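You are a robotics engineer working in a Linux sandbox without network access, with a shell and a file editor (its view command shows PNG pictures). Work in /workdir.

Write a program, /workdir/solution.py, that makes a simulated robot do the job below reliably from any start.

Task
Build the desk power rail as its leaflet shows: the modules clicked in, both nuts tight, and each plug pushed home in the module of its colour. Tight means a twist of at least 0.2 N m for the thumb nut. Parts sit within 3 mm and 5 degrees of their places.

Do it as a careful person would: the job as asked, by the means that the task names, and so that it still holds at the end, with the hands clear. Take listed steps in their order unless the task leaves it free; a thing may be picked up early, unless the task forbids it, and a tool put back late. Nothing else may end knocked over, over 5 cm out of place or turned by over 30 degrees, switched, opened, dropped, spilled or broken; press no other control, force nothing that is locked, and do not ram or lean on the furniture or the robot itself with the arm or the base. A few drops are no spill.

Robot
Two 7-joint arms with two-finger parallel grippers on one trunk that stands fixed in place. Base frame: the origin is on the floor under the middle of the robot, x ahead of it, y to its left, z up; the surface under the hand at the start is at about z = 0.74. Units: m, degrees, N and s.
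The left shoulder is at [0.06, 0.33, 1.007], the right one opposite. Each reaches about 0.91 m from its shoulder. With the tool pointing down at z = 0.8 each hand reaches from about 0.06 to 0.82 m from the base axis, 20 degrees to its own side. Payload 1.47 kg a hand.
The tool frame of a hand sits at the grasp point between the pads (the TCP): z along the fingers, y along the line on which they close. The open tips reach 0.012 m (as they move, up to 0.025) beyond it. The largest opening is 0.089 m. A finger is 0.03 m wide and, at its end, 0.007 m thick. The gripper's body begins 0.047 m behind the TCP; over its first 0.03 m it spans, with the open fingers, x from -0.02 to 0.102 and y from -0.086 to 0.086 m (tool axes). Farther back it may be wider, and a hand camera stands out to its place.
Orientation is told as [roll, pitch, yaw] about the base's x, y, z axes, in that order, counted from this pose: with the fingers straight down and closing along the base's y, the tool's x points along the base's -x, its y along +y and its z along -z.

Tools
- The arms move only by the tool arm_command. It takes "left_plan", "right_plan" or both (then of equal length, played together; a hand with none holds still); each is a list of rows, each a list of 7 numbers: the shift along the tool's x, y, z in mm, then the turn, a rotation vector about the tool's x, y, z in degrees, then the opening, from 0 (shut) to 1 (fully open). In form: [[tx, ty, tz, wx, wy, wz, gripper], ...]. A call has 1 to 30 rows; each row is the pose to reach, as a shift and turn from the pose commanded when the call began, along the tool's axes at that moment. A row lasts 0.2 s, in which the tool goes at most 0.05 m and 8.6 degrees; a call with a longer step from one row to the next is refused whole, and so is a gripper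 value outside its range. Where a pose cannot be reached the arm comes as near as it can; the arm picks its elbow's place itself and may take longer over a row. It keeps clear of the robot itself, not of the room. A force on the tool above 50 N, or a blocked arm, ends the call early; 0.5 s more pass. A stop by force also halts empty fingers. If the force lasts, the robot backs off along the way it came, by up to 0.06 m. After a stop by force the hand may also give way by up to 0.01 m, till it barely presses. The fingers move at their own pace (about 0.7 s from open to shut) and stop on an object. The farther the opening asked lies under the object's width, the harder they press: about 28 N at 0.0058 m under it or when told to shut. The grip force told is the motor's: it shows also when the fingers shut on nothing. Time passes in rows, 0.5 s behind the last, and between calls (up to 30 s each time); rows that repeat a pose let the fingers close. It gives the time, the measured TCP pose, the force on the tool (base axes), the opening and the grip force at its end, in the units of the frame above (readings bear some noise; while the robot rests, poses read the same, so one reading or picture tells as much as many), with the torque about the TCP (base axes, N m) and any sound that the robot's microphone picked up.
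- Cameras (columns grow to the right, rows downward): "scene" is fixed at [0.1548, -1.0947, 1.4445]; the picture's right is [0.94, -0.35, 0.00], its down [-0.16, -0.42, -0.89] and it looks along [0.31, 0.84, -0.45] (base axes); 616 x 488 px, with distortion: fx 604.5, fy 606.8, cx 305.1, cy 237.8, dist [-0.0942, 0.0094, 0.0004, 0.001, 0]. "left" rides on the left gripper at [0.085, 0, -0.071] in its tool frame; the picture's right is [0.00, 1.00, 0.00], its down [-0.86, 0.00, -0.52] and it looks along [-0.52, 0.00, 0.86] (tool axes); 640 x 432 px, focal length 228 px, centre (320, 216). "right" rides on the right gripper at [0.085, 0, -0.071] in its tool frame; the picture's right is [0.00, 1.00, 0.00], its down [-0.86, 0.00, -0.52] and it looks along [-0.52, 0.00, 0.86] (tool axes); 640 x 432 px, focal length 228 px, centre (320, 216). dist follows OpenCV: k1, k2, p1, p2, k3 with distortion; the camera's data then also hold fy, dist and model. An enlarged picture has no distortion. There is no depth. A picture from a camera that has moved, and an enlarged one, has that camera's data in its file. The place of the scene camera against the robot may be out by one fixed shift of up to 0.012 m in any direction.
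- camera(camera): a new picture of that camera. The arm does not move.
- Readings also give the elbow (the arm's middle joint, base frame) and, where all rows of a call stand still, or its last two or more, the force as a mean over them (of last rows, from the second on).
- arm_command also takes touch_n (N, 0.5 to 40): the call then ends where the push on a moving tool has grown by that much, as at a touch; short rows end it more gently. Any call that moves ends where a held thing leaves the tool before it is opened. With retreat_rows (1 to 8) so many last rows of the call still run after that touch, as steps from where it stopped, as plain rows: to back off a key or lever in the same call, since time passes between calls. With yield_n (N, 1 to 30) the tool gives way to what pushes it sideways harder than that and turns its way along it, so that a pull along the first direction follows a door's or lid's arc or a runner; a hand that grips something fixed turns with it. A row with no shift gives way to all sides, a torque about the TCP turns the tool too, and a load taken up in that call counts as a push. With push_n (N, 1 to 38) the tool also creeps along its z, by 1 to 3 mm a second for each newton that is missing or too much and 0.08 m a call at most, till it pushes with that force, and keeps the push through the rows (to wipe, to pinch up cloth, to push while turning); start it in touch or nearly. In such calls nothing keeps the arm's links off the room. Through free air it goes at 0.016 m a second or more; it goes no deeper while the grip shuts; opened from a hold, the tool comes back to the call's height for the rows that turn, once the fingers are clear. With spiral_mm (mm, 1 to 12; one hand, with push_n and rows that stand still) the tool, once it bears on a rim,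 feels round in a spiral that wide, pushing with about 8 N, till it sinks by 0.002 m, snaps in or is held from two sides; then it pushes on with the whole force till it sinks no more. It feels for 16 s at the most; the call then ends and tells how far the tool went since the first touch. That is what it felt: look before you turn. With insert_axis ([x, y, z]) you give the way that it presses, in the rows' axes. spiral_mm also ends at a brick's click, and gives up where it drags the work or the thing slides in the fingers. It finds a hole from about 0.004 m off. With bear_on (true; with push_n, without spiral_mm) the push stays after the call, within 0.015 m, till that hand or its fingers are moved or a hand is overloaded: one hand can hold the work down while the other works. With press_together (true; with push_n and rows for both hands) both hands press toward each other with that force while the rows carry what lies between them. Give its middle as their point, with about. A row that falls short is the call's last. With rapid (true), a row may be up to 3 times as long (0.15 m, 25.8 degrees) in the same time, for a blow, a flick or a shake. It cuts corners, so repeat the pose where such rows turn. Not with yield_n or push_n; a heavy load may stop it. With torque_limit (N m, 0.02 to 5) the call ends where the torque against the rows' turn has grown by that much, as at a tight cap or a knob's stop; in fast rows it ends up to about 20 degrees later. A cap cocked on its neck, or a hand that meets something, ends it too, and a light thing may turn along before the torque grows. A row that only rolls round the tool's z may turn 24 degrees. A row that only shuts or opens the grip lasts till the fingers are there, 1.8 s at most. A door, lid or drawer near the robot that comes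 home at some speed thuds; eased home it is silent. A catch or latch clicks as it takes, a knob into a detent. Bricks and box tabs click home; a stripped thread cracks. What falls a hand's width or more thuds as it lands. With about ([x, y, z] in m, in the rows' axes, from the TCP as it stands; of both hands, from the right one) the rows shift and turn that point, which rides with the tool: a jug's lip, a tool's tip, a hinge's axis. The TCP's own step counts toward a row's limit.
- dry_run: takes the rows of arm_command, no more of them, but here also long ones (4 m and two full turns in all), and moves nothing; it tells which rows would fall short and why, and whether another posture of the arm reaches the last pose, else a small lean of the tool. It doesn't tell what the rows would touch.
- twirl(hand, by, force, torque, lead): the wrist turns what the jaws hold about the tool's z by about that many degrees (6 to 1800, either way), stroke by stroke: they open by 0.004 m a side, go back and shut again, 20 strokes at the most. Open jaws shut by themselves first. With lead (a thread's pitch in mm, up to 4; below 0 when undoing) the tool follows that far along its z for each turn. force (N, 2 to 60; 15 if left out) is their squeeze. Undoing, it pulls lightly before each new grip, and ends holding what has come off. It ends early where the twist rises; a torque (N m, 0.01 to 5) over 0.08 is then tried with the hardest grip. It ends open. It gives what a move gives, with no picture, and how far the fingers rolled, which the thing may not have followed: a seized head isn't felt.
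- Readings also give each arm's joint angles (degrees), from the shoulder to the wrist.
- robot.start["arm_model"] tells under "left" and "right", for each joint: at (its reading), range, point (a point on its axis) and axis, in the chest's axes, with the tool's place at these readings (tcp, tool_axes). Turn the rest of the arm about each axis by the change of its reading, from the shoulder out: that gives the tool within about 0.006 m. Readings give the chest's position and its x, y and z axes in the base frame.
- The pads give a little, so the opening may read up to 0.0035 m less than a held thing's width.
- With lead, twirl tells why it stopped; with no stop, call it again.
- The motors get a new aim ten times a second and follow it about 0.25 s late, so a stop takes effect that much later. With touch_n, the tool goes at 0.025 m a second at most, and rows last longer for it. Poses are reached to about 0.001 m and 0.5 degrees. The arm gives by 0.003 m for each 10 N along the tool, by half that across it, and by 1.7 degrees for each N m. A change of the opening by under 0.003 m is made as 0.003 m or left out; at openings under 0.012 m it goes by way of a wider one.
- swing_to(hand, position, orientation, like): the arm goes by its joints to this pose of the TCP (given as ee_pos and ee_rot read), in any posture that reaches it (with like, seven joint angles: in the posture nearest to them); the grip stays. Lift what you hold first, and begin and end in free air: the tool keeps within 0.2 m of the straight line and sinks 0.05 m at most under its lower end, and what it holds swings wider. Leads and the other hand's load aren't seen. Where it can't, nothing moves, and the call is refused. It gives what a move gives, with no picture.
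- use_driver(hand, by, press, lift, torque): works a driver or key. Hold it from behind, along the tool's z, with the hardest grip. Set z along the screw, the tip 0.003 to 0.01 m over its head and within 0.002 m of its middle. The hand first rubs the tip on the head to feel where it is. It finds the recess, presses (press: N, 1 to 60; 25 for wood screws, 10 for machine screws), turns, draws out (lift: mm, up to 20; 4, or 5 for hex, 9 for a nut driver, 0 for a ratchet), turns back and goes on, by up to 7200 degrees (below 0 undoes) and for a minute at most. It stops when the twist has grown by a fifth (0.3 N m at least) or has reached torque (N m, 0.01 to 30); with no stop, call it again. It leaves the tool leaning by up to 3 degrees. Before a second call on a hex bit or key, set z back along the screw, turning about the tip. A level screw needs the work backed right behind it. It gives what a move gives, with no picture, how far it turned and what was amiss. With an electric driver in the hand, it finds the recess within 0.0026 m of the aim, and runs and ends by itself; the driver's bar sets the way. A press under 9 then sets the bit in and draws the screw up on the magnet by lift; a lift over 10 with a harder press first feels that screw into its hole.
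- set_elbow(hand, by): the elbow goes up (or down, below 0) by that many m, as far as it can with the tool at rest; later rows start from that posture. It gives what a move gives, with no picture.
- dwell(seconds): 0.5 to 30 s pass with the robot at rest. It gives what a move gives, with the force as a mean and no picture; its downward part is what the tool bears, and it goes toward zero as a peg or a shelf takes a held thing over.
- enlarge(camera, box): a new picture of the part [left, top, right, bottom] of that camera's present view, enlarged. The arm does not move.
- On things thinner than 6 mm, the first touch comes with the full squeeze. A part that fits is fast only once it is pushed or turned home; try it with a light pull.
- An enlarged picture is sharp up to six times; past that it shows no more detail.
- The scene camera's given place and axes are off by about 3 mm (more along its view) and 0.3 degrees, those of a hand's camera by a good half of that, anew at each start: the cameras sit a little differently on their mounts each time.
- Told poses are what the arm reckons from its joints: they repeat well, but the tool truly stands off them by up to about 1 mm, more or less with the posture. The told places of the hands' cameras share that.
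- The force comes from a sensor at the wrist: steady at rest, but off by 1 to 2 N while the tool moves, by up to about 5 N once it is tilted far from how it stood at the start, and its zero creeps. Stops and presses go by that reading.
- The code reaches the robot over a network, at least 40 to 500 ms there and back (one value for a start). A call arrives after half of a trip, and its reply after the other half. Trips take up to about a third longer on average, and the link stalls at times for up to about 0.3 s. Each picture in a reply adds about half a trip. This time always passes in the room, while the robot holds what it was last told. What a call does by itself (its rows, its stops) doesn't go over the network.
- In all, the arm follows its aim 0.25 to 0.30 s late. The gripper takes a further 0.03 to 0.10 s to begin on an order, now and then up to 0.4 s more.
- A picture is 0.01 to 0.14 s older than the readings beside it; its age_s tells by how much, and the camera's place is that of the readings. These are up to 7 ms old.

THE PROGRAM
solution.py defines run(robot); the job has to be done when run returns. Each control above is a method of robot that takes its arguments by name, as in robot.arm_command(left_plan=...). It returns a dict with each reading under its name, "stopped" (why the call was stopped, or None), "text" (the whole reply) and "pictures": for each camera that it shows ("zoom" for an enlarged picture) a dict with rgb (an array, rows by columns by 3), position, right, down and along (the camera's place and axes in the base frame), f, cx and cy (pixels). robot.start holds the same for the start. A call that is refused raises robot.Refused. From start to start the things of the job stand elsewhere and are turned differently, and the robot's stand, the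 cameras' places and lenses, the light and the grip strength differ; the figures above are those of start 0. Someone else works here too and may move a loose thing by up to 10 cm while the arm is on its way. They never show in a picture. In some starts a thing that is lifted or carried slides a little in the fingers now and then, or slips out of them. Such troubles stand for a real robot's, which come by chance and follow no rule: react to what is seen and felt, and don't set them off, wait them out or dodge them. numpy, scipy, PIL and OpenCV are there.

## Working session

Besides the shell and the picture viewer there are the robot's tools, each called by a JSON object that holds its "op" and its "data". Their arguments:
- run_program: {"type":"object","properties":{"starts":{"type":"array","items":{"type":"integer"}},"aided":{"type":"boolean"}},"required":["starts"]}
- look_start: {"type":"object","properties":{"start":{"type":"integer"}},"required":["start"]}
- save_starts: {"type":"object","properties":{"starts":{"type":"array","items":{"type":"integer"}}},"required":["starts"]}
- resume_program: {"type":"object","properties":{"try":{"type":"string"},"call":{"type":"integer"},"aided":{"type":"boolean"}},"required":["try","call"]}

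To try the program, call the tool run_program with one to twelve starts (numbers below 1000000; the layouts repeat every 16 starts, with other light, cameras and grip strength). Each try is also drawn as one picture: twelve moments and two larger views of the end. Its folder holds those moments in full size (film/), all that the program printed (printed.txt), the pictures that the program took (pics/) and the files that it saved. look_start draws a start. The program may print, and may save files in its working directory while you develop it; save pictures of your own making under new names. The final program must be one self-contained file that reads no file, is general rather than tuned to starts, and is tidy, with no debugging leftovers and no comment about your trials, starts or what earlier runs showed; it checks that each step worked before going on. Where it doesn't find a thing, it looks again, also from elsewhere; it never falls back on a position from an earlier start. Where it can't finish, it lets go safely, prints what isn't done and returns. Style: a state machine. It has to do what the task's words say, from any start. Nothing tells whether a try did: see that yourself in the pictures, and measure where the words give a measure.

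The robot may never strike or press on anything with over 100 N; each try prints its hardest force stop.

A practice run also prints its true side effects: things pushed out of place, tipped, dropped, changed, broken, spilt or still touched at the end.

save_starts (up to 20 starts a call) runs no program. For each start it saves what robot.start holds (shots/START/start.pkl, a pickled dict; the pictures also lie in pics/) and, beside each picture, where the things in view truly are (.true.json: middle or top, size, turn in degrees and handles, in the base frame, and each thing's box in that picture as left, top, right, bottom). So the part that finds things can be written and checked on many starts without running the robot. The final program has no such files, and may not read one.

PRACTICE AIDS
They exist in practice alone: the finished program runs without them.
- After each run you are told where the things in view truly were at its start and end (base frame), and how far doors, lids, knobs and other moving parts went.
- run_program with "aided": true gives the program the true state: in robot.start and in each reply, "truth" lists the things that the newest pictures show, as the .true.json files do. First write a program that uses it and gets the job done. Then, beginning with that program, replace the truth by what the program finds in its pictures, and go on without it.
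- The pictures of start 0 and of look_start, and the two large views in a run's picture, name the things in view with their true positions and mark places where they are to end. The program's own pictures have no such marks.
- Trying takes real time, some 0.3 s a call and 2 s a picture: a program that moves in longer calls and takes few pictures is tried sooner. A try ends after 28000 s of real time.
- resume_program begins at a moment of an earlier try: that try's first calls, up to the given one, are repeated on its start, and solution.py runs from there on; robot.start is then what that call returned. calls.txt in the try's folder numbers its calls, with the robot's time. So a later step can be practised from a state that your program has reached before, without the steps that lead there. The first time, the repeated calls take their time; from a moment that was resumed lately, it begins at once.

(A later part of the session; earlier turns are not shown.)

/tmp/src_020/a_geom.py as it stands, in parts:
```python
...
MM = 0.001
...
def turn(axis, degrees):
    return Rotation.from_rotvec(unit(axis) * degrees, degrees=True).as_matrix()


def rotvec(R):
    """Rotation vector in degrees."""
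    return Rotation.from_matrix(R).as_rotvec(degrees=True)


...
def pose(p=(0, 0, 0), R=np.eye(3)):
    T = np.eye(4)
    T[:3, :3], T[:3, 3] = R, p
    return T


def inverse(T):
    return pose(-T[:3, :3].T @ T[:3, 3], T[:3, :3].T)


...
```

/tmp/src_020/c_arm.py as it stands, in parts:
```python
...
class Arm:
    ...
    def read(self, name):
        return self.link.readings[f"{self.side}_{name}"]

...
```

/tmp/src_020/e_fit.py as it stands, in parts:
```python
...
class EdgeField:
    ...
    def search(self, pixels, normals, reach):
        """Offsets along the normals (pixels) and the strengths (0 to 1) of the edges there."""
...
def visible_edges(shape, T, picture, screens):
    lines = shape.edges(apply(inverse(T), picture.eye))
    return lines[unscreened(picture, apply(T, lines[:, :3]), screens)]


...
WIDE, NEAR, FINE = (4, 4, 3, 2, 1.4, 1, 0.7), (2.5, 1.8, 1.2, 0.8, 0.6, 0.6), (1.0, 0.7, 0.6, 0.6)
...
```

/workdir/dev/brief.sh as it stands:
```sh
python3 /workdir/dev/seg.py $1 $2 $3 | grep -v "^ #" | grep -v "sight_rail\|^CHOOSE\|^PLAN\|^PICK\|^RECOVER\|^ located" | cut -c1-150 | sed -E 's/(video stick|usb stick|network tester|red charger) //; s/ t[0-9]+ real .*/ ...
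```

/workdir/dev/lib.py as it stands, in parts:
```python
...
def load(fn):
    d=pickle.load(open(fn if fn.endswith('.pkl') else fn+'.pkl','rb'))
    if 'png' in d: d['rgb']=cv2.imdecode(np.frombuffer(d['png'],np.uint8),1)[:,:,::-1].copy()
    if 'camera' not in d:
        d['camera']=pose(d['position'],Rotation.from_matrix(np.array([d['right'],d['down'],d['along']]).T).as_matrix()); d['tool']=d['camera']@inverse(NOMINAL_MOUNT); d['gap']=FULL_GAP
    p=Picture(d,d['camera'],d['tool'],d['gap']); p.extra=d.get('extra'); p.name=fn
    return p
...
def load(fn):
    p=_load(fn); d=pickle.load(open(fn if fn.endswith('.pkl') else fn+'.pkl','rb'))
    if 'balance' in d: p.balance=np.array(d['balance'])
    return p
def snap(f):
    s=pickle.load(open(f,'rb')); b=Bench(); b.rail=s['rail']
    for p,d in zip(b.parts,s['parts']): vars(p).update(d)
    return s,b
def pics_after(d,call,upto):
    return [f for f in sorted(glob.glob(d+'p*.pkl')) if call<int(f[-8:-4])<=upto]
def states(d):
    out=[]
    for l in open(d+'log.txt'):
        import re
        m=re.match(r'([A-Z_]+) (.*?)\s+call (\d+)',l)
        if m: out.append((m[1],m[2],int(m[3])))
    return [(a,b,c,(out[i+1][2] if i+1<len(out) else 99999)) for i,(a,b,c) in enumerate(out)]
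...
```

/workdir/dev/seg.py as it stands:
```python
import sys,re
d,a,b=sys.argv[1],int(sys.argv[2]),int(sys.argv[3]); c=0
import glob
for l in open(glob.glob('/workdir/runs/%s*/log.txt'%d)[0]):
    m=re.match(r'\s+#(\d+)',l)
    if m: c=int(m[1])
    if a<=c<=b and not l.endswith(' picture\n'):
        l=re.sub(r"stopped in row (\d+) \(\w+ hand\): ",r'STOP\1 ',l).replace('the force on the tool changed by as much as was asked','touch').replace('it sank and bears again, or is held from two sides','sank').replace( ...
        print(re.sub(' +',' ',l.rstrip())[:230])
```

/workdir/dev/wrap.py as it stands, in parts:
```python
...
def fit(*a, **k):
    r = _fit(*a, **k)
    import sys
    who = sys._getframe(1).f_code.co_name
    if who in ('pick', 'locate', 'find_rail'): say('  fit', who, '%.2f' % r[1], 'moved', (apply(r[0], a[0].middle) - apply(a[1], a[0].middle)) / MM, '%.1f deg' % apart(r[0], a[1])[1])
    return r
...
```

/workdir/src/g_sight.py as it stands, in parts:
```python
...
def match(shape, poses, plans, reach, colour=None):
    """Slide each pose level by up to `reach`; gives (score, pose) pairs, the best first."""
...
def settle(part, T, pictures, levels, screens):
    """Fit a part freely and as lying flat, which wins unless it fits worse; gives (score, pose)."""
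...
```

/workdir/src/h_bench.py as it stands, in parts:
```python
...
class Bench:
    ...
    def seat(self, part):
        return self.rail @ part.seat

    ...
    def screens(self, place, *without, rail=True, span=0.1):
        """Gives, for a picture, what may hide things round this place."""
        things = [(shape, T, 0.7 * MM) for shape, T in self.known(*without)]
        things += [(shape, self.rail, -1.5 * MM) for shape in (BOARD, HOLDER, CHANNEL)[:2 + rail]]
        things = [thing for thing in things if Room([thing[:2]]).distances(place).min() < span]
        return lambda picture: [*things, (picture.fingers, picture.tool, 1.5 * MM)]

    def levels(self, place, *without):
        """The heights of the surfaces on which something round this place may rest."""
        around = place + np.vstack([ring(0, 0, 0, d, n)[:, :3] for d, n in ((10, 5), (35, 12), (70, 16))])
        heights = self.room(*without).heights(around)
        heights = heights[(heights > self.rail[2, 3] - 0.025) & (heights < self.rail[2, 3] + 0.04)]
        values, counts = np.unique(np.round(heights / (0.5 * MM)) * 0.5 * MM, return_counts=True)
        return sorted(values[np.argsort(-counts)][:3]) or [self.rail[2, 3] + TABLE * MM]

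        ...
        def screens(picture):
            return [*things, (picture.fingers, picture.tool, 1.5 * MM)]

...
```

View /workdir/view/show.png

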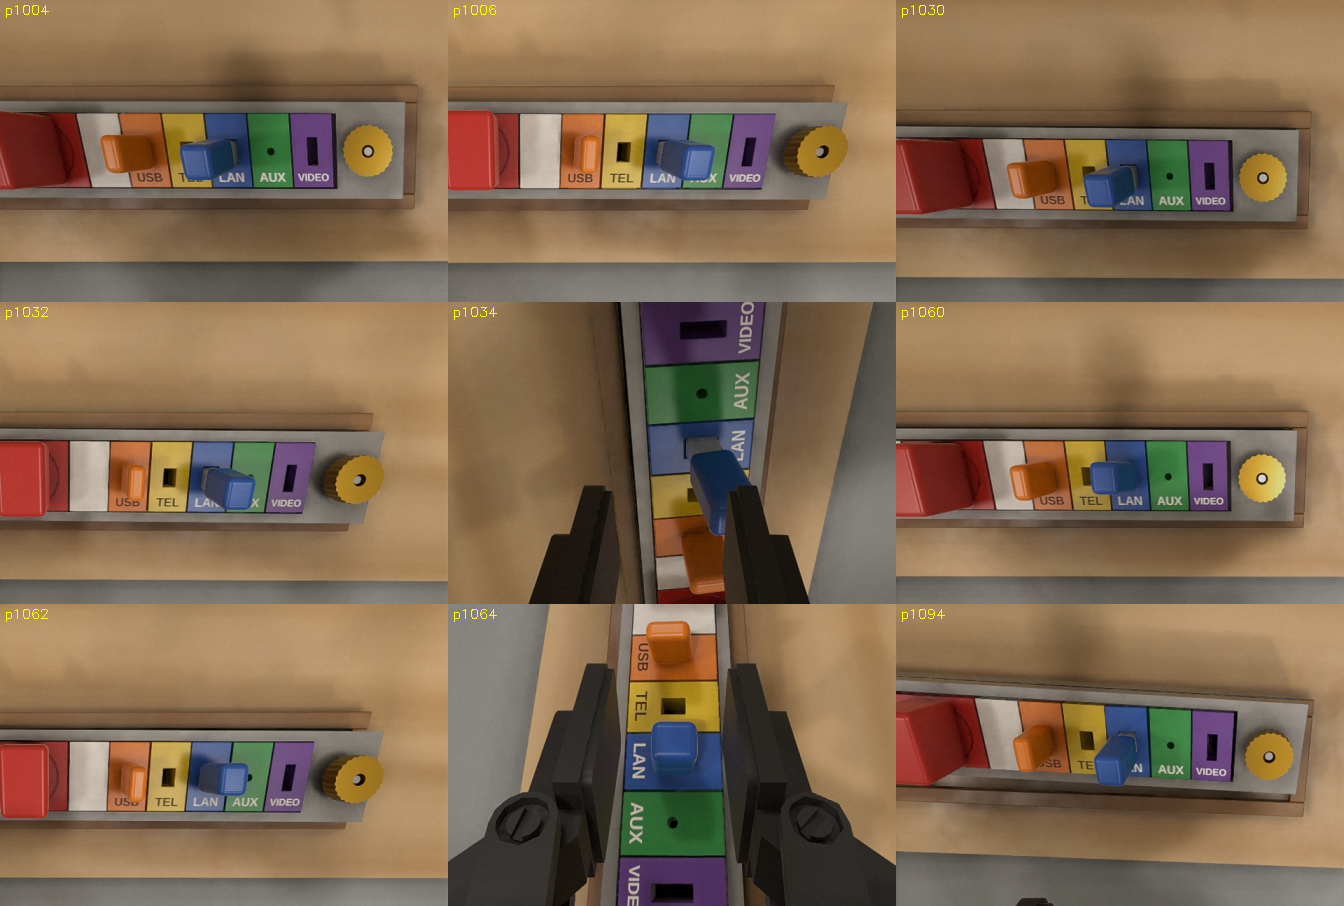

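```bash
cd /workdir && sh dev/brief.sh 021_start128 880 1000 | cut -c1-400 | head -30; cat dev/t62.py dev/t63.py dev/t61.py dev/ed.py
```

```text
 held_pose 0.79 [-0. -0. -0.] r[ 0. -0. -0.] | held_pose 0.69 [-0. 0. -0.] r[-0. 0. 0.] |INSERT 883 | h 21.6 | h 7.2 | h 4.8 | h 4.8 |
VERIFY 892 | offset_from_seat [-0.3 0.1 0.3] r[-0.3 0.2 -0.1] |
LOCATE 897 | move left final w13 lean 0>0 to [529.6 -39.6 790.4] | puh 0.79 moved [ 0. -0.1 0.1] | !!SETBACK ALIGN INJECTED DROP |
SURVEY 912 | examine 0.52 [683.6 159.5 765.1] tilt 84 | survey [('network te',[684,159,765]),('video stic',[710,194,793])] |
LOCATE 931 | examine 0.60 [683.2 159.5 764.4] tilt 90 | !!SETBACK PLAN there is no room to grasp the network tester |
LOCATE 937 | examine 0.61 [683.2 159.6 764.7] tilt 90 | !!SETBACK PLAN there is no room to grasp the network tester |
LOCATE 942 | examine 0.56 [683.2 159.6 764.6] tilt 90 | !!SETBACK PLAN there is no room to grasp the network tester |
LOCATE 947 | examine 0.51 [683.4 159.5 764.4] tilt 90 | !!SETBACK PLAN there is no room to grasp the network tester |
LOCATE 952 | examine 0.60 [683.4 159.5 764.5] tilt 90 | !!SETBACK PLAN there is no room to grasp the network tester |
LOCATE 957 | examine 0.59 [683.2 159.6 764.4] tilt 90 | !!SETBACK PLAN there is no room to grasp the network tester |
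LOCATE 962 | examine 0.62 [683. 159.7 764.1] tilt 90 | !!SETBACK PLAN there is no room to grasp the network tester |
LOCATE 967 | examine 0.50 [683.2 159.8 764.3] tilt 90 | !!SETBACK PLAN there is no room to grasp the network tester |
LOCATE 972 | examine 0.62 [683.4 159.6 764.5] tilt 90 | !!SETBACK PLAN there is no room to grasp the network tester |FINISH 977 |END could not choose a grasp and where the part goes: there is no room to grasp the ['network tester','video stick'] |
exec(open('/workdir/dev/lib.py').read())
ims=[];lab=[]
for arg in sys.argv[1:]:
    r,a=arg.split('@'); a=int(a); d='/workdir/runs/%s/'%r
    e=[x[3] for x in states(d) if x[2]==a and x[0]=='LOCATE'][0]
    s,b=snap(d+'s%04d_LOCATE.pkl'%a); part=b.parts[s['part']]
    pics=[load(f) for f in pics_after(d,a,e)]; place=part.middle
    sc,T=b.examine(part,place,pics); scr=b.screens(place,part)
    for p in pics[:2]:
        u,v=np.round(p.project(apply(T,part.shape.middle))).astype(int); u=np.clip(u,110,530); v=np.clip(v,100,332)
        for im in (cv2.resize(p.rgb,None,fx=2,fy=2,interpolation=cv2.INTER_CUBIC),overlay(p,[(part.shape,T)],2,screens=scr)):
            ims.append(im[2*v-200:2*v+200,2*u-220:2*u+220]); lab.append(arg+' %.2f'%sc)
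sheet('show',ims,cols=4,scale=0.8,labels=lab)
# plan offline from a PLAN snapshot and follow the transfers: t63.py RUN@CALL ...
exec(open('/workdir/dev/lib.py').read())
def planner(d,b):
    class R: start=pickle.load(open('/workdir/shots/%d/start.pkl'%(int(d.split('start')[1].strip('/'))%16),'rb'))
    link=Link(R); return Planner(b,[Arm(link,s) for s in HANDS])
def follow(P,part,n=5):
    for k in range(n):
        t0=time.time(); m=P.next_move(part)
        if m is None: print('  none %.1fs'%(time.time()-t0)); break
        print('  ',m.arm.side,'final' if m.final else 'transfer','w%.0f'%(m.width/MM),'lean %.0f>%.0f'%(tilts(part.pose@m.hold),tilts(m.goal@m.hold)),(m.goal[:3,3]/MM).round(),'z',m.goal[:3,2].round(2),'hold',(m.hold[:3,3]/MM).round(1),'%.1fs'%(time.time()-t0),flush=True)
        if m.final: break
        part.pose=m.goal
if __name__=='__main__' and 't63' in sys.argv[0]:
  for arg in sys.argv[1:]:
    r,a=arg.split('@'); d='/workdir/runs/%s/'%r
    a=min(x[2] for x in states(d) if x[0]=='PLAN' and x[2]>=int(a))
    s,b=snap(d+'s%04d_PLAN.pkl'%a); part=b.parts[s['part']]; print(r,a,part.name)
    follow(planner(d,b),part)
# pin end of lying plugs: merit of the two ends
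exec(open('/workdir/dev/lib.py').read())
for d in sorted(glob.glob('/workdir/runs/%s_*/'%sys.argv[1])):
    seen=set()
    for st,name,a,e in states(d):
        if st!='LOCATE' or not os.path.exists(d+'s%04d_LOCATE.pkl'%a): continue
        s,b=snap(d+'s%04d_LOCATE.pkl'%a); part=b.parts[s['part']]
        if part.kind!='plug' or part.pose is None: continue
        fs=pics_after(d,a,e); pics=[load(f) for f in fs]
        key=(name,tuple(np.round(part.middle/0.02)))
        if key in seen or len(pics)<2 or b.in_holder(part,pics) is not None: continue
        seen.add(key); place=part.middle
        sc,T=b.examine(part,place,pics); scr=b.screens(place,part); lv=b.levels(place,part)
        t=true_near(pics[0],part,place)
        o=[]
        for V in lookalikes(part,T):
            s2,V=settle(part,V,pics,lv,scr); n=sum(len(visible_edges(part.shape,V,p,scr)) for p in pics); o.append('%.2f*%d=%.2f'%(s2,n,s2*n**.25))
        print(d[14:-1],a,name,'%.2f'%sc,'tilt %.0f'%angle(T[:3,2],Z),None if t is None else (((apply(T,part.shape.middle)-t['centre'])/MM).round(1),t['tilt']),o,flush=True)
def sub(fn,a,b,n=1):
    fn='/workdir/'+fn; s=open(fn).read(); assert a in s,(fn,a); open(fn,'w').write(s.replace(a,b,n))
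def between(fn,a,b,new):
    fn='/workdir/'+fn; s=open(fn).read(); i=s.index(a); j=s.index(b,i+1); open(fn,'w').write(s[:i]+new+s[j:])
```

```bash
cd /workdir && export OMP_NUM_THREADS=1 OPENBLAS_NUM_THREADS=1; python3 dev/t62.py 021_start128@931 021_start60@1027 021_start60@1057
```

```text
(no output)
```

View /workdir/view/show.png

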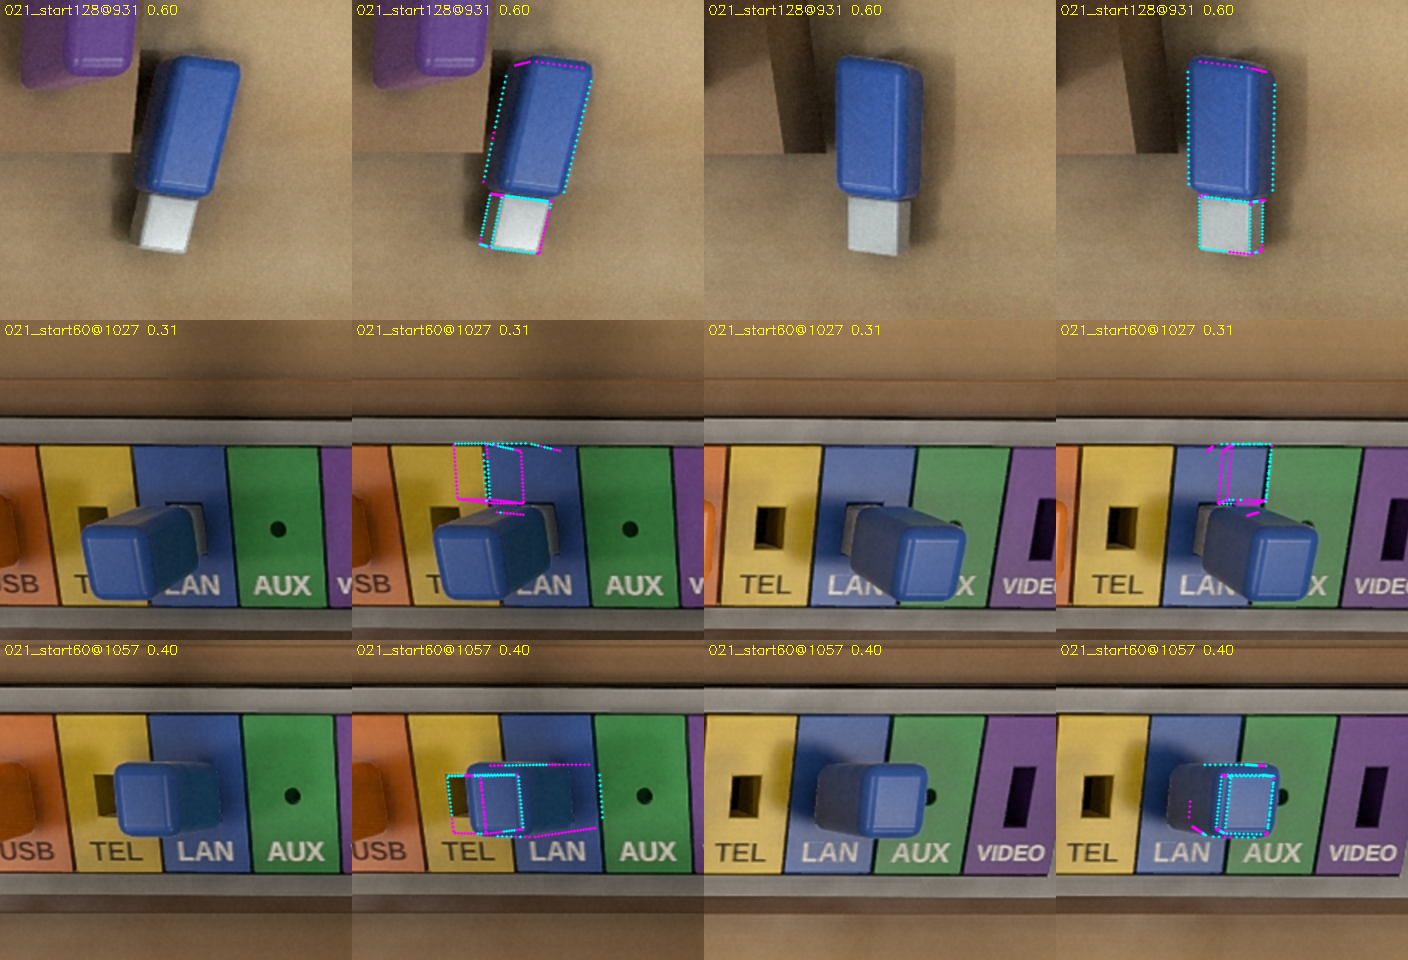

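```bash
cd /workdir && export OMP_NUM_THREADS=1 OPENBLAS_NUM_THREADS=1; cp -r src /tmp/src_021b; cat src/d_shape.py | sed -n 1,147p; cat > dev/t70.py <<'EOF'
exec(open('/workdir/dev/lib.py').read())
d='/workdir/runs/021_start60/'
for st,a in (('VERIFY',1001),('LOCATE',1027),('LOCATE',1057)):
    e=[x[3] for x in states(d) if x[2]==a and x[0]==st][0]
    s,b=snap(d+'s%04d_%s.pkl'%(a,st)); part=b.parts[s['part']]
    pics=[load(f) for f in pics_after(d,a,e)]; seat=b.seat(part); scr=b.screens(seat[:3,3],part)
    L=-part.shape.bounds[0,2]
    starts=[pose(h*MM*Z) for h in (0,3,6,9)]+[pose(-2*MM*Z,turn(ax,t))@pose(L*Z) for ax in (X,Y) for t in (-16,-8,8,16)]
    print(st,a)
    for S in starts:
        T,sc=fit(part.shape,seat@S,pics,NEAR,(2,2,3,4,4,2),scr); o=inverse(seat)@T
        s2,T2=settle(part,T,pics,b.levels(seat[:3,3],part),scr); o2=inverse(seat)@T2
        print('  %.2f'%sc,(o[:3,3]/MM).round(1),rotvec(o[:3,:3]).round(1),'| settle %.2f'%s2,(o2[:3,3]/MM).round(1),rotvec(o2[:3,:3]).round(1),sum(len(visible_edges(part.shape,T2,p,scr)) for p in pics))
EOF
python3 dev/t70.py
```

```text
# ------------------------------------------------------------------ shapes

def box(x, y, z):
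    """Limits in mm; a single number is a width about the middle."""
    return np.array([(-v / 2, v / 2) if np.isscalar(v) else v for v in (x, y, z)], float).T * MM


def stroke(a, b, spacing):
    """Points along a segment, with their tangents."""
    a, b = np.asarray(a, float), np.asarray(b, float)
    n = max(2, round(np.linalg.norm(b - a) / spacing))
    return np.hstack([a + np.outer((np.arange(n) + 0.5) / n, b - a), np.tile(unit(b - a), (n, 1))])


def ring(x, y, z, diameter, n=16):
    """Points of a level circle (mm), with their tangents."""
    t = (np.arange(n) + 0.5) * 2 * np.pi / n
    out = np.column_stack([np.cos(t), np.sin(t), 0 * t])
    return np.hstack([(np.array([x, y, z]) + out * diameter / 2) * MM, np.cross(Z, out)])


def frame(x, y, z, spacing=2 * MM):
    """Points of a level rectangle (mm), with their tangents."""
    (x0, y0, _), (x1, y1, _) = box(x, y, 0)
    corners = [(x0, y0, z * MM), (x1, y0, z * MM), (x1, y1, z * MM), (x0, y1, z * MM)]
    return np.vstack([stroke(corners[i - 1], corners[i], spacing) for i in range(4)])


def box_edges(limits, spacing):
    parts = []
    for axis in range(3):
        others = [i for i in range(3) if i != axis]
        for sides in itertools.product((0, 1), repeat=2):
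            ends = limits.copy()
            ends[:, others] = limits[sides, others]
            parts.append(stroke(*ends, spacing))
    return np.vstack(parts)


def lengthwise(half, y, z, spacing=4 * MM):
    """The two lines along x at plus and minus y (mm)."""
    return np.vstack([stroke(np.array([-half, s * y, z]) * MM, np.array([half, s * y, z]) * MM, spacing) for s in (-1, 1)])


def crosswise(places, half, z, spacing=2.5 * MM):
    """Lines along y at these x (mm)."""
    return np.vstack([stroke(np.array([x, -half, z]) * MM, np.array([x, half, z]) * MM, spacing) for x in places])


def corners(limits):
    return np.array(list(itertools.product(*np.transpose(limits))))


class Shape:
    """Boxes and upright cylinders, with the edges by which they are recognised.

    `marks` are further edges on level faces; a `bare` shape has no others on its boxes. With `rounding`
    the first box has round edges, of which only the silhouette shows.
    """

    def __init__(self, boxes=(), drums=(), marks=(), bare=False, rounding=0.0, spacing=2.5 * MM):
        self.boxes = np.reshape(boxes, (-1, 2, 3))
        self.drums = np.reshape(drums, (-1, 2, 3))
        self.solids = np.concatenate([self.boxes, self.drums])
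        self.bounds = np.array([self.solids[:, 0].min(axis=0), self.solids[:, 1].max(axis=0)])
        self.middle = self.bounds.mean(axis=0)
        self.radius = np.linalg.norm(self.bounds[1] - self.middle)
        self.rounding, self.spacing, self.sketches = rounding, spacing, {}
        rims = [ring(*d.mean(axis=0)[:2] / MM, z / MM, (d[1, 0] - d[0, 0]) / MM, 24) for d in self.drums for z in d[:, 2]]
        self.hull = np.vstack([corners(b) for b in self.boxes] + [r[:, :3] for r in rims])
        self.marks, lines = np.vstack([np.zeros((0, 6)), *marks]), [np.zeros((0, 6))]
        if rounding:
            self.core = box_edges(self.boxes[0] + [[rounding], [-rounding]], spacing / 2)
            self.solids[0] += [[0.3 * rounding], [-0.3 * rounding]]
        if not bare:
            lines += [box_edges(b, spacing / 3 if rounding else spacing) for b in self.boxes[bool(rounding):]] + rims
        self.lines = np.vstack(lines)

    def hides(self, eye, points, grow=-0.05 * MM):
        """Which points a solid hides from the eye (all in the shape's frame)."""
        way = (eye - points)[:, None] + 1e-12
        low, high = self.solids[:, 0] - grow, self.solids[:, 1] + grow
        a, b = (low - points[:, None]) / way, (high - points[:, None]) / way
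        enter, leave = np.minimum(a, b).max(axis=2), np.maximum(a, b).min(axis=2)
        for i in range(len(self.boxes), len(self.solids)):
            off, flat = points[:, :2] - self.solids[i].mean(axis=0)[:2], way[:, 0, :2]
            nearest = -(off * flat).sum(axis=1) / (flat ** 2).sum(axis=1)
            room = ((high[i, 0] - low[i, 0]) / 2) ** 2 - ((off + nearest[:, None] * flat) ** 2).sum(axis=1)
            half = np.sqrt(np.maximum(room, 0) / (flat ** 2).sum(axis=1))
            enter[:, i], leave[:, i] = np.maximum(enter[:, i], nearest - half), np.minimum(leave[:, i], nearest + half)
        return (np.maximum(enter, 0) < np.minimum(leave, 1)).any(axis=1)

    def edges(self, eye):
        """The edge points that are seen from the eye, with their tangents."""
        lines = [self.lines, self.marks[np.abs(unit(eye - self.marks[:, :3])[:, 2]) > 0.2]]
        for low, high in self.drums:
            middle, r = (low + high) / 2, (high[0] - low[0]) / 2
            toward = (eye - middle) * [1, 1, 0] + [1e-9, 0, 0]
            cos = r / max(np.linalg.norm(toward), r)
            for side in (-1, 1):
                at = middle + r * (cos * unit(toward) + side * np.sqrt(1 - cos ** 2) * np.cross(Z, unit(toward)))
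                lines.append(stroke([*at[:2], low[2]], [*at[:2], high[2]], self.spacing))
        lines = np.vstack(lines)
        lines = lines[~self.hides(eye, lines[:, :3])]
        if self.rounding:
            points, tangents = self.core[:, :3], self.core[:, 3:]
            outward = np.sign(points - self.boxes[0].mean(axis=0)) * (1 - np.abs(tangents))
            normals = unit(np.cross(tangents, eye - points) + 1e-12)
            normals *= np.sign((normals * outward).sum(axis=1, keepdims=True))
            silhouette = np.hstack([points + normals * self.rounding, tangents])
            lines = np.vstack([lines, silhouette[(normals * outward > -1e-6).all(axis=1)]])
        return lines

    def sketch(self, eye):
        """A thinned set of the edges, kept for each rough direction of view."""
        key = tuple(np.round(6 * unit(eye - self.middle)))
        if key not in self.sketches:
            self.sketches[key] = self.edges(self.middle + (0.22 + 2 * self.radius) * unit(key))[::2]
        return self.sketches[key]

    def lowest(self, T):
        return apply(T, self.hull)[:, 2].min()

    def resting(self, R, place, level):
        """The pose with this rotation whose middle is over the place and foot at the level."""
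        return pose([*(place[:2] - (R @ self.middle)[:2]), level - (self.hull @ R[2]).min()], R)


class Assembly:
    """(Shape, pose) pairs that are fixed to one another, fitted as one by their edges round a point."""

    def __init__(self, members, middle, reach):
        self.members, self.middle, self.reach = members, middle, reach

    def edges(self, eye):
        found = []
        for k, (shape, T) in enumerate(self.members):
            lines = shape.edges(apply(inverse(T), eye))
            lines = np.hstack([apply(T, lines[:, :3]), lines[:, 3:] @ T[:3, :3].T])
            lines = lines[np.linalg.norm(lines[:, :3] - self.middle, axis=1) < self.reach]
            for other, S in self.members[:k] + self.members[k + 1:]:
                back = inverse(S)
                lines = lines[~other.hides(apply(back, eye), apply(back, lines[:, :3]), -0.3 * MM)]
            found.append(lines)
        return np.vstack(found)
VERIFY 1001
  0.14 [-1.4 -1.   0.3] [-0.1  0.4  0. ] | settle 0.42 [ 0.3 -3.9 11.9] [0.  0.  1.1] 178
  0.18 [ 0.2 -0.3  4.6] [ 0.8 -0.1  0. ] | settle 0.44 [-0.9 -1.5  6.7] [ 6.2  5.6 -0.1] 155
  0.18 [ 0.2 -0.3  5. ] [ 0.8 -0.1  0. ] | settle 0.44 [ 0.5 -1.7  9.2] [ 5.5 -0.8 -0.3] 166
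  0.24 [-0.3 -0.7 10.2] [-0.2 -0.2  0. ] | settle 0.45 [-0.3 -1.7 10.3] [ 5.2 -0.1 -0.7] 172
  0.07 [ 0.1  3.3 10.3] [-16.1  -0.    0. ] | settle 0.10 [ 0.4  7.9 12.2] [-0.  -0.  -1.2] 178
  0.15 [ 0.1  3.2 10.7] [-9.9  0.5  0. ] | settle 0.10 [ 0.1  7.6 12.2] [ 0.  -0.   1.4] 178
  0.58 [-0.3 -1.6 10.4] [ 8.1 -0.3 -0.1] | settle 0.62 [ 0.2 -1.7 11.8] [ 7.6  0.3 -0. ] 180
  0.32 [-0.2 -2.7 10. ] [15.6 -0.5 -0. ] | settle 0.43 [ 0.2 -5.1 11.9] [ 0.   0.  -1.6] 178
  0.21 [-2.6  0.3  7.9] [ -0.6 -15.5   0.1] | settle 0.31 [ 0.6 -0.1  8.4] [  5.3 -21.8  -1.6] 167
  0.20 [-1.7 -0.  11.5] [ 1.3 -9.1 -0.1] | settle 0.25 [-0.2 -0.1  8.9] [  8.4 -18.   -5. ] 169
  0.14 [ 1.5 -0.7  9.7] [0.7 8.  0.1] | settle 0.31 [ 0.6 -3.6 12.1] [ 0. -0.  6.] 178
  0.21 [3.1 0.4 8.3] [ 0.3 15.2  0. ] | settle 0.25 [0.8 0.1 9.4] [ 3.1 20.5  1.9] 169
LOCATE 1027
  0.22 [-0.9 -1.2  1.1] [-0.6  0.4 -0. ] | settle 0.43 [ 0.1 -0.7  4.9] [9.5 5.8 0.1] 151
  0.24 [ 0.4 -1.   4.8] [ 0.  -0.1 -0. ] | settle 0.46 [-0.5 -0.6  6.6] [9.1 5.1 0.2] 159
  0.28 [-0.1 -0.9  6.6] [1.1 0.3 0. ] | settle 0.52 [ 0.1 -1.6 10.3] [ 7.7 -0.6  0.3] 178
  0.33 [-0.7 -0.9  8.5] [ 1.1 -0.7  0.1] | settle 0.53 [ 0.1 -1.6 10.3] [ 7.8 -0.6 -0. ] 178
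  0.18 [0.1 3.7 9.4] [-16.3   0.1   0. ] | settle 0.06 [ 0.8  7.8 12.1] [-0.   0.  -0.3] 178
  0.13 [ 0.1  1.6 10.2] [-7.9 -0.4  0. ] | settle 0.21 [ 0.6  0.8 11.9] [-0.   0.  -0.7] 178
  0.59 [ 0.1 -1.6 10.3] [ 7.8 -0.5 -0. ] | settle 0.63 [ 0.5 -1.7 11.6] [7.  0.3 0. ] 188
  0.31 [ 0.4 -3.7 11. ] [17.6  0.4 -0.1] | settle 0.42 [ 0.4 -5.8 11.9] [-0.  -0.  -1.5] 178
  0.15 [-3.2 -0.1 10.2] [ -0.7 -16.1   0.1] | settle 0.29 [-2.  -0.6 13.6] [  6.6 -21.2   0.4] 222
  0.25 [-1.4 -0.8 11.7] [-0.1 -9.6 -0.1] | settle 0.26 [-0.2 -0.9  9.2] [  3.2 -17.6  -1.2] 167
  0.22 [ 1.2 -0.9  8.4] [ 0.9  8.3 -0.1] | settle 0.42 [ 1.  -1.8  9.9] [5.2 1.1 0.2] 168
  0.20 [ 3.1 -0.4  8.8] [-0.4 16.4  0. ] | settle 0.21 [-0.8 -0.7 11.3] [-2.  25.4 -2.4] 189
LOCATE 1057
  0.46 [-0.2  0.1  0.4] [-2.1 -0.5  0.1] | settle 0.53 [0.4 0.  1.7] [-2.9 -3.3  0.7] 148
  0.62 [-0.4  0.2  3.3] [-2.5  0.3  0.1] | settle 0.55 [-0.9  0.2  4.6] [-3.  -0.2  0.1] 148
  0.62 [-0.9  0.3  4.6] [-2.7 -0.2  0. ] | settle 0.55 [-0.9  0.2  4.6] [-3.  -0.2  0.1] 148
  0.44 [0.1 0.3 6.9] [-3.  -0.1  0.2] | settle 0.55 [-0.9  0.2  4.6] [-3.  -0.2  0.1] 148
  0.11 [0.2 3.8 9.6] [-16.2  -0.4  -0.1] | settle 0.14 [-1.3  4.3 12.2] [ 0.  -0.  -4.4] 178
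  0.19 [1.2 0.2 9.4] [-7.6 -0.2  0.1] | settle 0.56 [-0.9  0.2  4.6] [-3.  -0.2  0.2] 148
  0.19 [-0.1 -1.9  9.5] [ 7.5 -1.2 -0. ] | settle 0.29 [-0.4  1.1  4.2] [16.9 -1.   0.9] 160
  0.15 [-0.2 -3.6  9.9] [15.9  0.1 -0. ] | settle 0.10 [-0.4 -5.6 12.1] [ 0. -0.  3.] 178
  0.37 [-2.5  0.6 11. ] [ -1.6 -16.8   0.1] | settle 0.34 [-3.1  0.6 11.8] [ -2.1 -11.    0.1] 181
  0.45 [-2.3  0.5  9.2] [-3.2 -6.  -0. ] | settle 0.51 [-1.6  0.3  7.2] [-3.2 -5.1 -0.5] 155
  0.31 [ 1.6  0.6 11. ] [-1.2  8.8 -0. ] | settle 0.29 [ 2.   0.3 13.1] [-3.7  4.6 -2.7] 203
  0.36 [2.6 0.4 6.6] [-0.3 16.3  0. ] | settle 0.34 [-0.3  0.4  8. ] [-0.1 23.8  1. ] 166
```

```bash
cd /workdir && cat > dev/t71.py <<'EOF'
import re,glob,collections,numpy as np
R=collections.defaultdict(list)
for f in sorted(glob.glob('/workdir/runs/0[12]?_*/log.txt')):
    L=open(f).read().split('\n')
    for i,l in enumerate(L):
        m=re.match(r'PICK (.*?)\s+call (\d+)',l)
        if not m: continue
        rows=[]
        for k in L[i+1:]:
            if re.match(r'[A-Z_]+ ',k): break
            if k.strip().startswith('#'): rows.append(k)
        if not (k.startswith('ALIGN') or k.startswith('SET_DOWN')) or len(rows)<4: continue
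        F=[np.array(eval(re.search(r'F (\[.*?\])',r)[1])) for r in rows[-4:]]
        R[m[1].replace('first ','').replace('second ','')].append((F[2][2]-F[0][2],F[3][2]-F[0][2],f[14:-8]+'@'+m[2]))
for n,v in R.items():
    a=np.array([x[:2] for x in v]); print('%-22s n%3d grip %s lift %s'%(n,len(v),np.percentile(a[:,0],[0,5,50,95,100]).round(1),np.percentile(a[:,1],[0,5,50,95,100]).round(1)),[x[2] for x in v if x[1]<-2])
EOF
python3 dev/t71.py; grep -h "STOP.* touch" runs/02[01]_*/log.txt | grep -o "{T: [0-9]*}.*F \[[^]]*\]" | sed 's/\[[^]]*\] \[[^]]*\] F//' | awk -F'[][,]' '{k=$1; z=$4; s[k]=s[k]" "z} END{for(k in s) print k, substr(s[k],1,400)}'
```

```text
switch module          n 49 grip [-0.3 -0.3  0.   0.5  3.1] lift [-4.1 -0.9 -0.6 -0.2 -0.1] ['010_start34@77']
white socket module    n 86 grip [-0.6 -0.4  0.1  1.5  2.6] lift [-1.1 -0.9 -0.6 -0.2  0.1] []
red socket module      n 42 grip [-0.3 -0.2  0.1  0.7  1.8] lift [-0.9 -0.8 -0.6 -0.1  0.1] []
blank module           n 79 grip [-0.4 -0.3  0.1  0.7  2.6] lift [-1.  -0.8 -0.4  0.1  0.3] []
usb module             n 76 grip [-0.5 -0.3  0.1  1.8  3.3] lift [-0.9 -0.8 -0.4 -0.1  0.2] []
phone module           n 82 grip [-0.8 -0.3  0.1  0.4  2.5] lift [-0.9 -0.7 -0.4 -0.   0.2] []
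network module         n 77 grip [-0.3 -0.2  0.1  0.5  2.7] lift [-0.8 -0.7 -0.3  0.   0.2] []
audio module           n 72 grip [-0.6 -0.4  0.1  0.6  2.6] lift [-1.4 -0.8 -0.4 -0.1  0.1] []
video module           n 71 grip [-0.4 -0.3  0.1  1.3  2.9] lift [-1.3 -0.8 -0.4  0.1  0.4] []
end block              n 77 grip [-0.3 -0.2  0.1  0.6  2.3] lift [-2.  -0.9 -0.5 -0.2  0. ] []
fascia                 n 37 grip [-0.4 -0.4  0.1  0.9  2.5] lift [-1.7 -1.6 -1.3 -0.9 -0.7] []
thumb nut              n 80 grip [-0.5 -0.2  0.1  0.5  2.2] lift [-1.  -1.  -0.6 -0.3 -0.1] []
red charger            n 28 grip [-0.3 -0.3  0.2  0.5  0.7] lift [-1.  -0.9 -0.5 -0.1 -0.1] []
usb stick              n 44 grip [-0.2 -0.1  0.2  0.4  0.6] lift [-0.7 -0.4 -0.2  0.   0.3] []
network tester         n 37 grip [-0.4 -0.3  0.1  0.4  0.5] lift [-8.4 -0.7 -0.3  0.1  0.4] ['021_start60@1062']
video stick            n 38 grip [-0.4 -0.2  0.   0.5  1.5] lift [-1.3 -0.6 -0.3  0.1  0.1] []
```

```bash
cd /workdir && python3 - <<'EOF'
import re,glob,collections,numpy as np
R=collections.defaultdict(list)
for f in sorted(glob.glob('/workdir/runs/02?_*/log.txt')):
    prev=None
    for l in open(f):
        if not l.strip().startswith('#'): continue
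        m=re.search(r'F (\[.*?\])',l)
        if not m: continue
        F=np.array(eval(m[1]))
        t=re.search(r"touch_n'?: (\d+)",l)
        if t and 'STOP' in l.upper() and 'touch' in l.split('gap')[1]: R[t[1]].append(F[2]-prev[2])
        prev=F
for k,v in R.items(): print(k,len(v),np.percentile(v,[0,5,25,50,95,100]).round(1))
EOF
grep -h "touch_n" runs/021_start60/log.txt | sed -n 3,4p | cut -c1-400;  python3 dev/seg.py 010_start34 60 90 | cut -c1-200
```

```text
    #76 t204 l arm6 {'touch_n': 5} [578.2 362.9 794.6] [-0.2, -0.1, -107.2] F [0.0, 0.0, 0.0] gap 58.9 J [-22, 25, 19, 116, -12, 41, 78] 
    #85 t224 l arm8 {'touch_n': 5} [529.7 104.7 805.5] [0.1, 0.6, 90.2] F [0.1, -1.2, -4.6] gap 44.8 J [-19, 32, 48, 115, -32, 47, -43] ['stopped in row 8 (left hand): the force on the tool changed by as much as was asked']
 #60 t131 l arm6 [526.8 153.1 845.7] [-2.1,1.3,90.0] F [-0.6,0.5,0.1] gap 52.9
VERIFY switch module call 60 t131 real 167
 #61 t135 l arm16 [466.4 73.1 886.8] [0.1,15.0,179.8] F [-0.1,-0.7,-0.5] gap 52.9
 #62 t136 l arm1 [466.5 73.2 886.9] [0.1,15.0,179.7] F [-0.1,-0.6,-0.7] gap 88.8
 #64 t138 l arm9 [466.7 233.2 886.9] [0.1,15.0,179.8] F [-0.3,-0.7,-0.2] gap 88.8
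 sight_rail 0.63 off [-0.5 0.6 0.6] r[0. 0. 0.]
 offset_from_seat [0.2 1.3 2. ] r[ 2.5 -1.2 0. ]
PRESS switch module call 65 t138 real 175
 #66 t142 l arm11 [530. 153.9 830.8] [0.2,-0.1,-179.9] F [0.2,0.1,0.1] gap 27.7
 #67 t143 l arm5 {T: 4} [530.6 153.8 817.5] [0.2,-0.1,-179.9] F [-0.2,0.2,0.0] gap 28.0 ['STOP5 touch']
 #68 t145 l arm6 {P: 20} [531. 153. 815.8] [0.0,0.1,-179.9] F [-8.5,2.2,20.5] gap 28.3
 #69 t148 l arm6 {P: 30} [531.6 150.9 816.2] [0.0,0.1,179.9] F [-12.6,2.3,30.3] gap 25.2
 #70 t149 l arm6 {P: 38} [532. 150.5 816.1] [-0.1,0.1,179.8] F [-16.6,3.1,38.5] gap 25.5
 #71 t151 l arm4 [531.7 152.4 816.4] [0.3,0.2,-179.8] F [-0.1,-0.2,1.1] gap 28.0 ['STOP4 the held thing left the tool']
 !!SETBACK PRESS switch module the part slipped from the fingers
RECOVER switch module call 71 t151 real 204
 #72 t153 l arm6 [531.9 153. 861.2] [0.3,0.2,-179.8] F [0.5,0.4,0.3] gap 28.0
CHOOSE switch module call 72 t153 real 207
LOCATE switch module call 72 t153 real 207
 #73 t156 l arm8 [467.2 73.6 888.7] [0.1,15.1,-180.0] F [0.4,-0.5,-0.7] gap 28.0
 #74 t157 l arm1 [467.3 73.8 888.7] [0.1,15.1,-180.0] F [0.2,-0.5,-0.8] gap 88.8
 #76 t159 l arm9 [467.1 234.2 888.5] [0.1,15.1,-180.0] F [-0.4,-0.7,-0.2] gap 88.8
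 examine switch module 0.54 [530.9 153.1 778.5] tilt 1
 located [530.9 153.1 778.5] tilt 1 head 90 True
PLAN switch module call 77 t159 real 214
 move switch module left final w45 lean 1>0 goal [530.3 153. 761.7] r[ 0. 0. -89.9]
PICK switch module call 77 t159 real 215
 #78 t166 l arm16 [530.3 155.2 844.4] [0.6,0.1,-89.6] F [0.3,-0.2,0.0] gap 58.8
 fit pick 0.67 moved [ 0.2 -0.7 0. ] 0.1 deg
 #80 t168 l arm4 [531. 154.6 824.8] [0.6,0.1,-89.7] F [0.2,0.1,0.3] gap 58.8
 #81 t170 l arm6 {T: 5} [531.3 154.6 799.8] [0.6,0.1,-89.6] F [0.2,0.3,0.4] gap 58.8
 #82 t171 l arm1 [530.6 154.7 799.7] [0.5,0.1,-89.7] F [-2.9,1.0,1.5] gap 45.1
 #83 t173 l arm5 [530.5 154. 822.3] [0.5,0.4,-89.7] F [0.1,-1.2,-3.8] gap 45.1
ALIGN switch module call 83 t173 real 230
 #84 t177 l arm28 [531.1 153.7 861.9] [-0.1,0.5,-156.6] F [0.5,0.1,0.1] gap 37.2 ['heard: pop','STOP17 the held thing left the tool']
 !!SETBACK ALIGN switch module the part slipped from the fingers
RECOVER switch module call 84 t177 real 242
 #85 t179 l arm6 [531.4 153.1 907.1] [0.0,0.6,-156.6] F [0.1,0.1,-0.3] gap 37.2
VERIFY switch module call 85 t179 real 243
 #86 t181 l arm9 [458.4 223.6 879. ] [-0.2,15.2,-180.0] F [-0.1,-0.4,-0.5] gap 37.2
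 #87 t182 l arm1 [458.3 223.7 879. ] [-0.2,15.2,-180.0] F [-0.3,-0.1,-0.8] gap 88.8
 #89 t185 l arm9 [458.1 63.1 879. ] [-0.2,15.2,-180.0] F [-0.2,-0.4,-0.5] gap 88.8
 offset_from_seat None
SURVEY switch module call 90 t185 real 249
```

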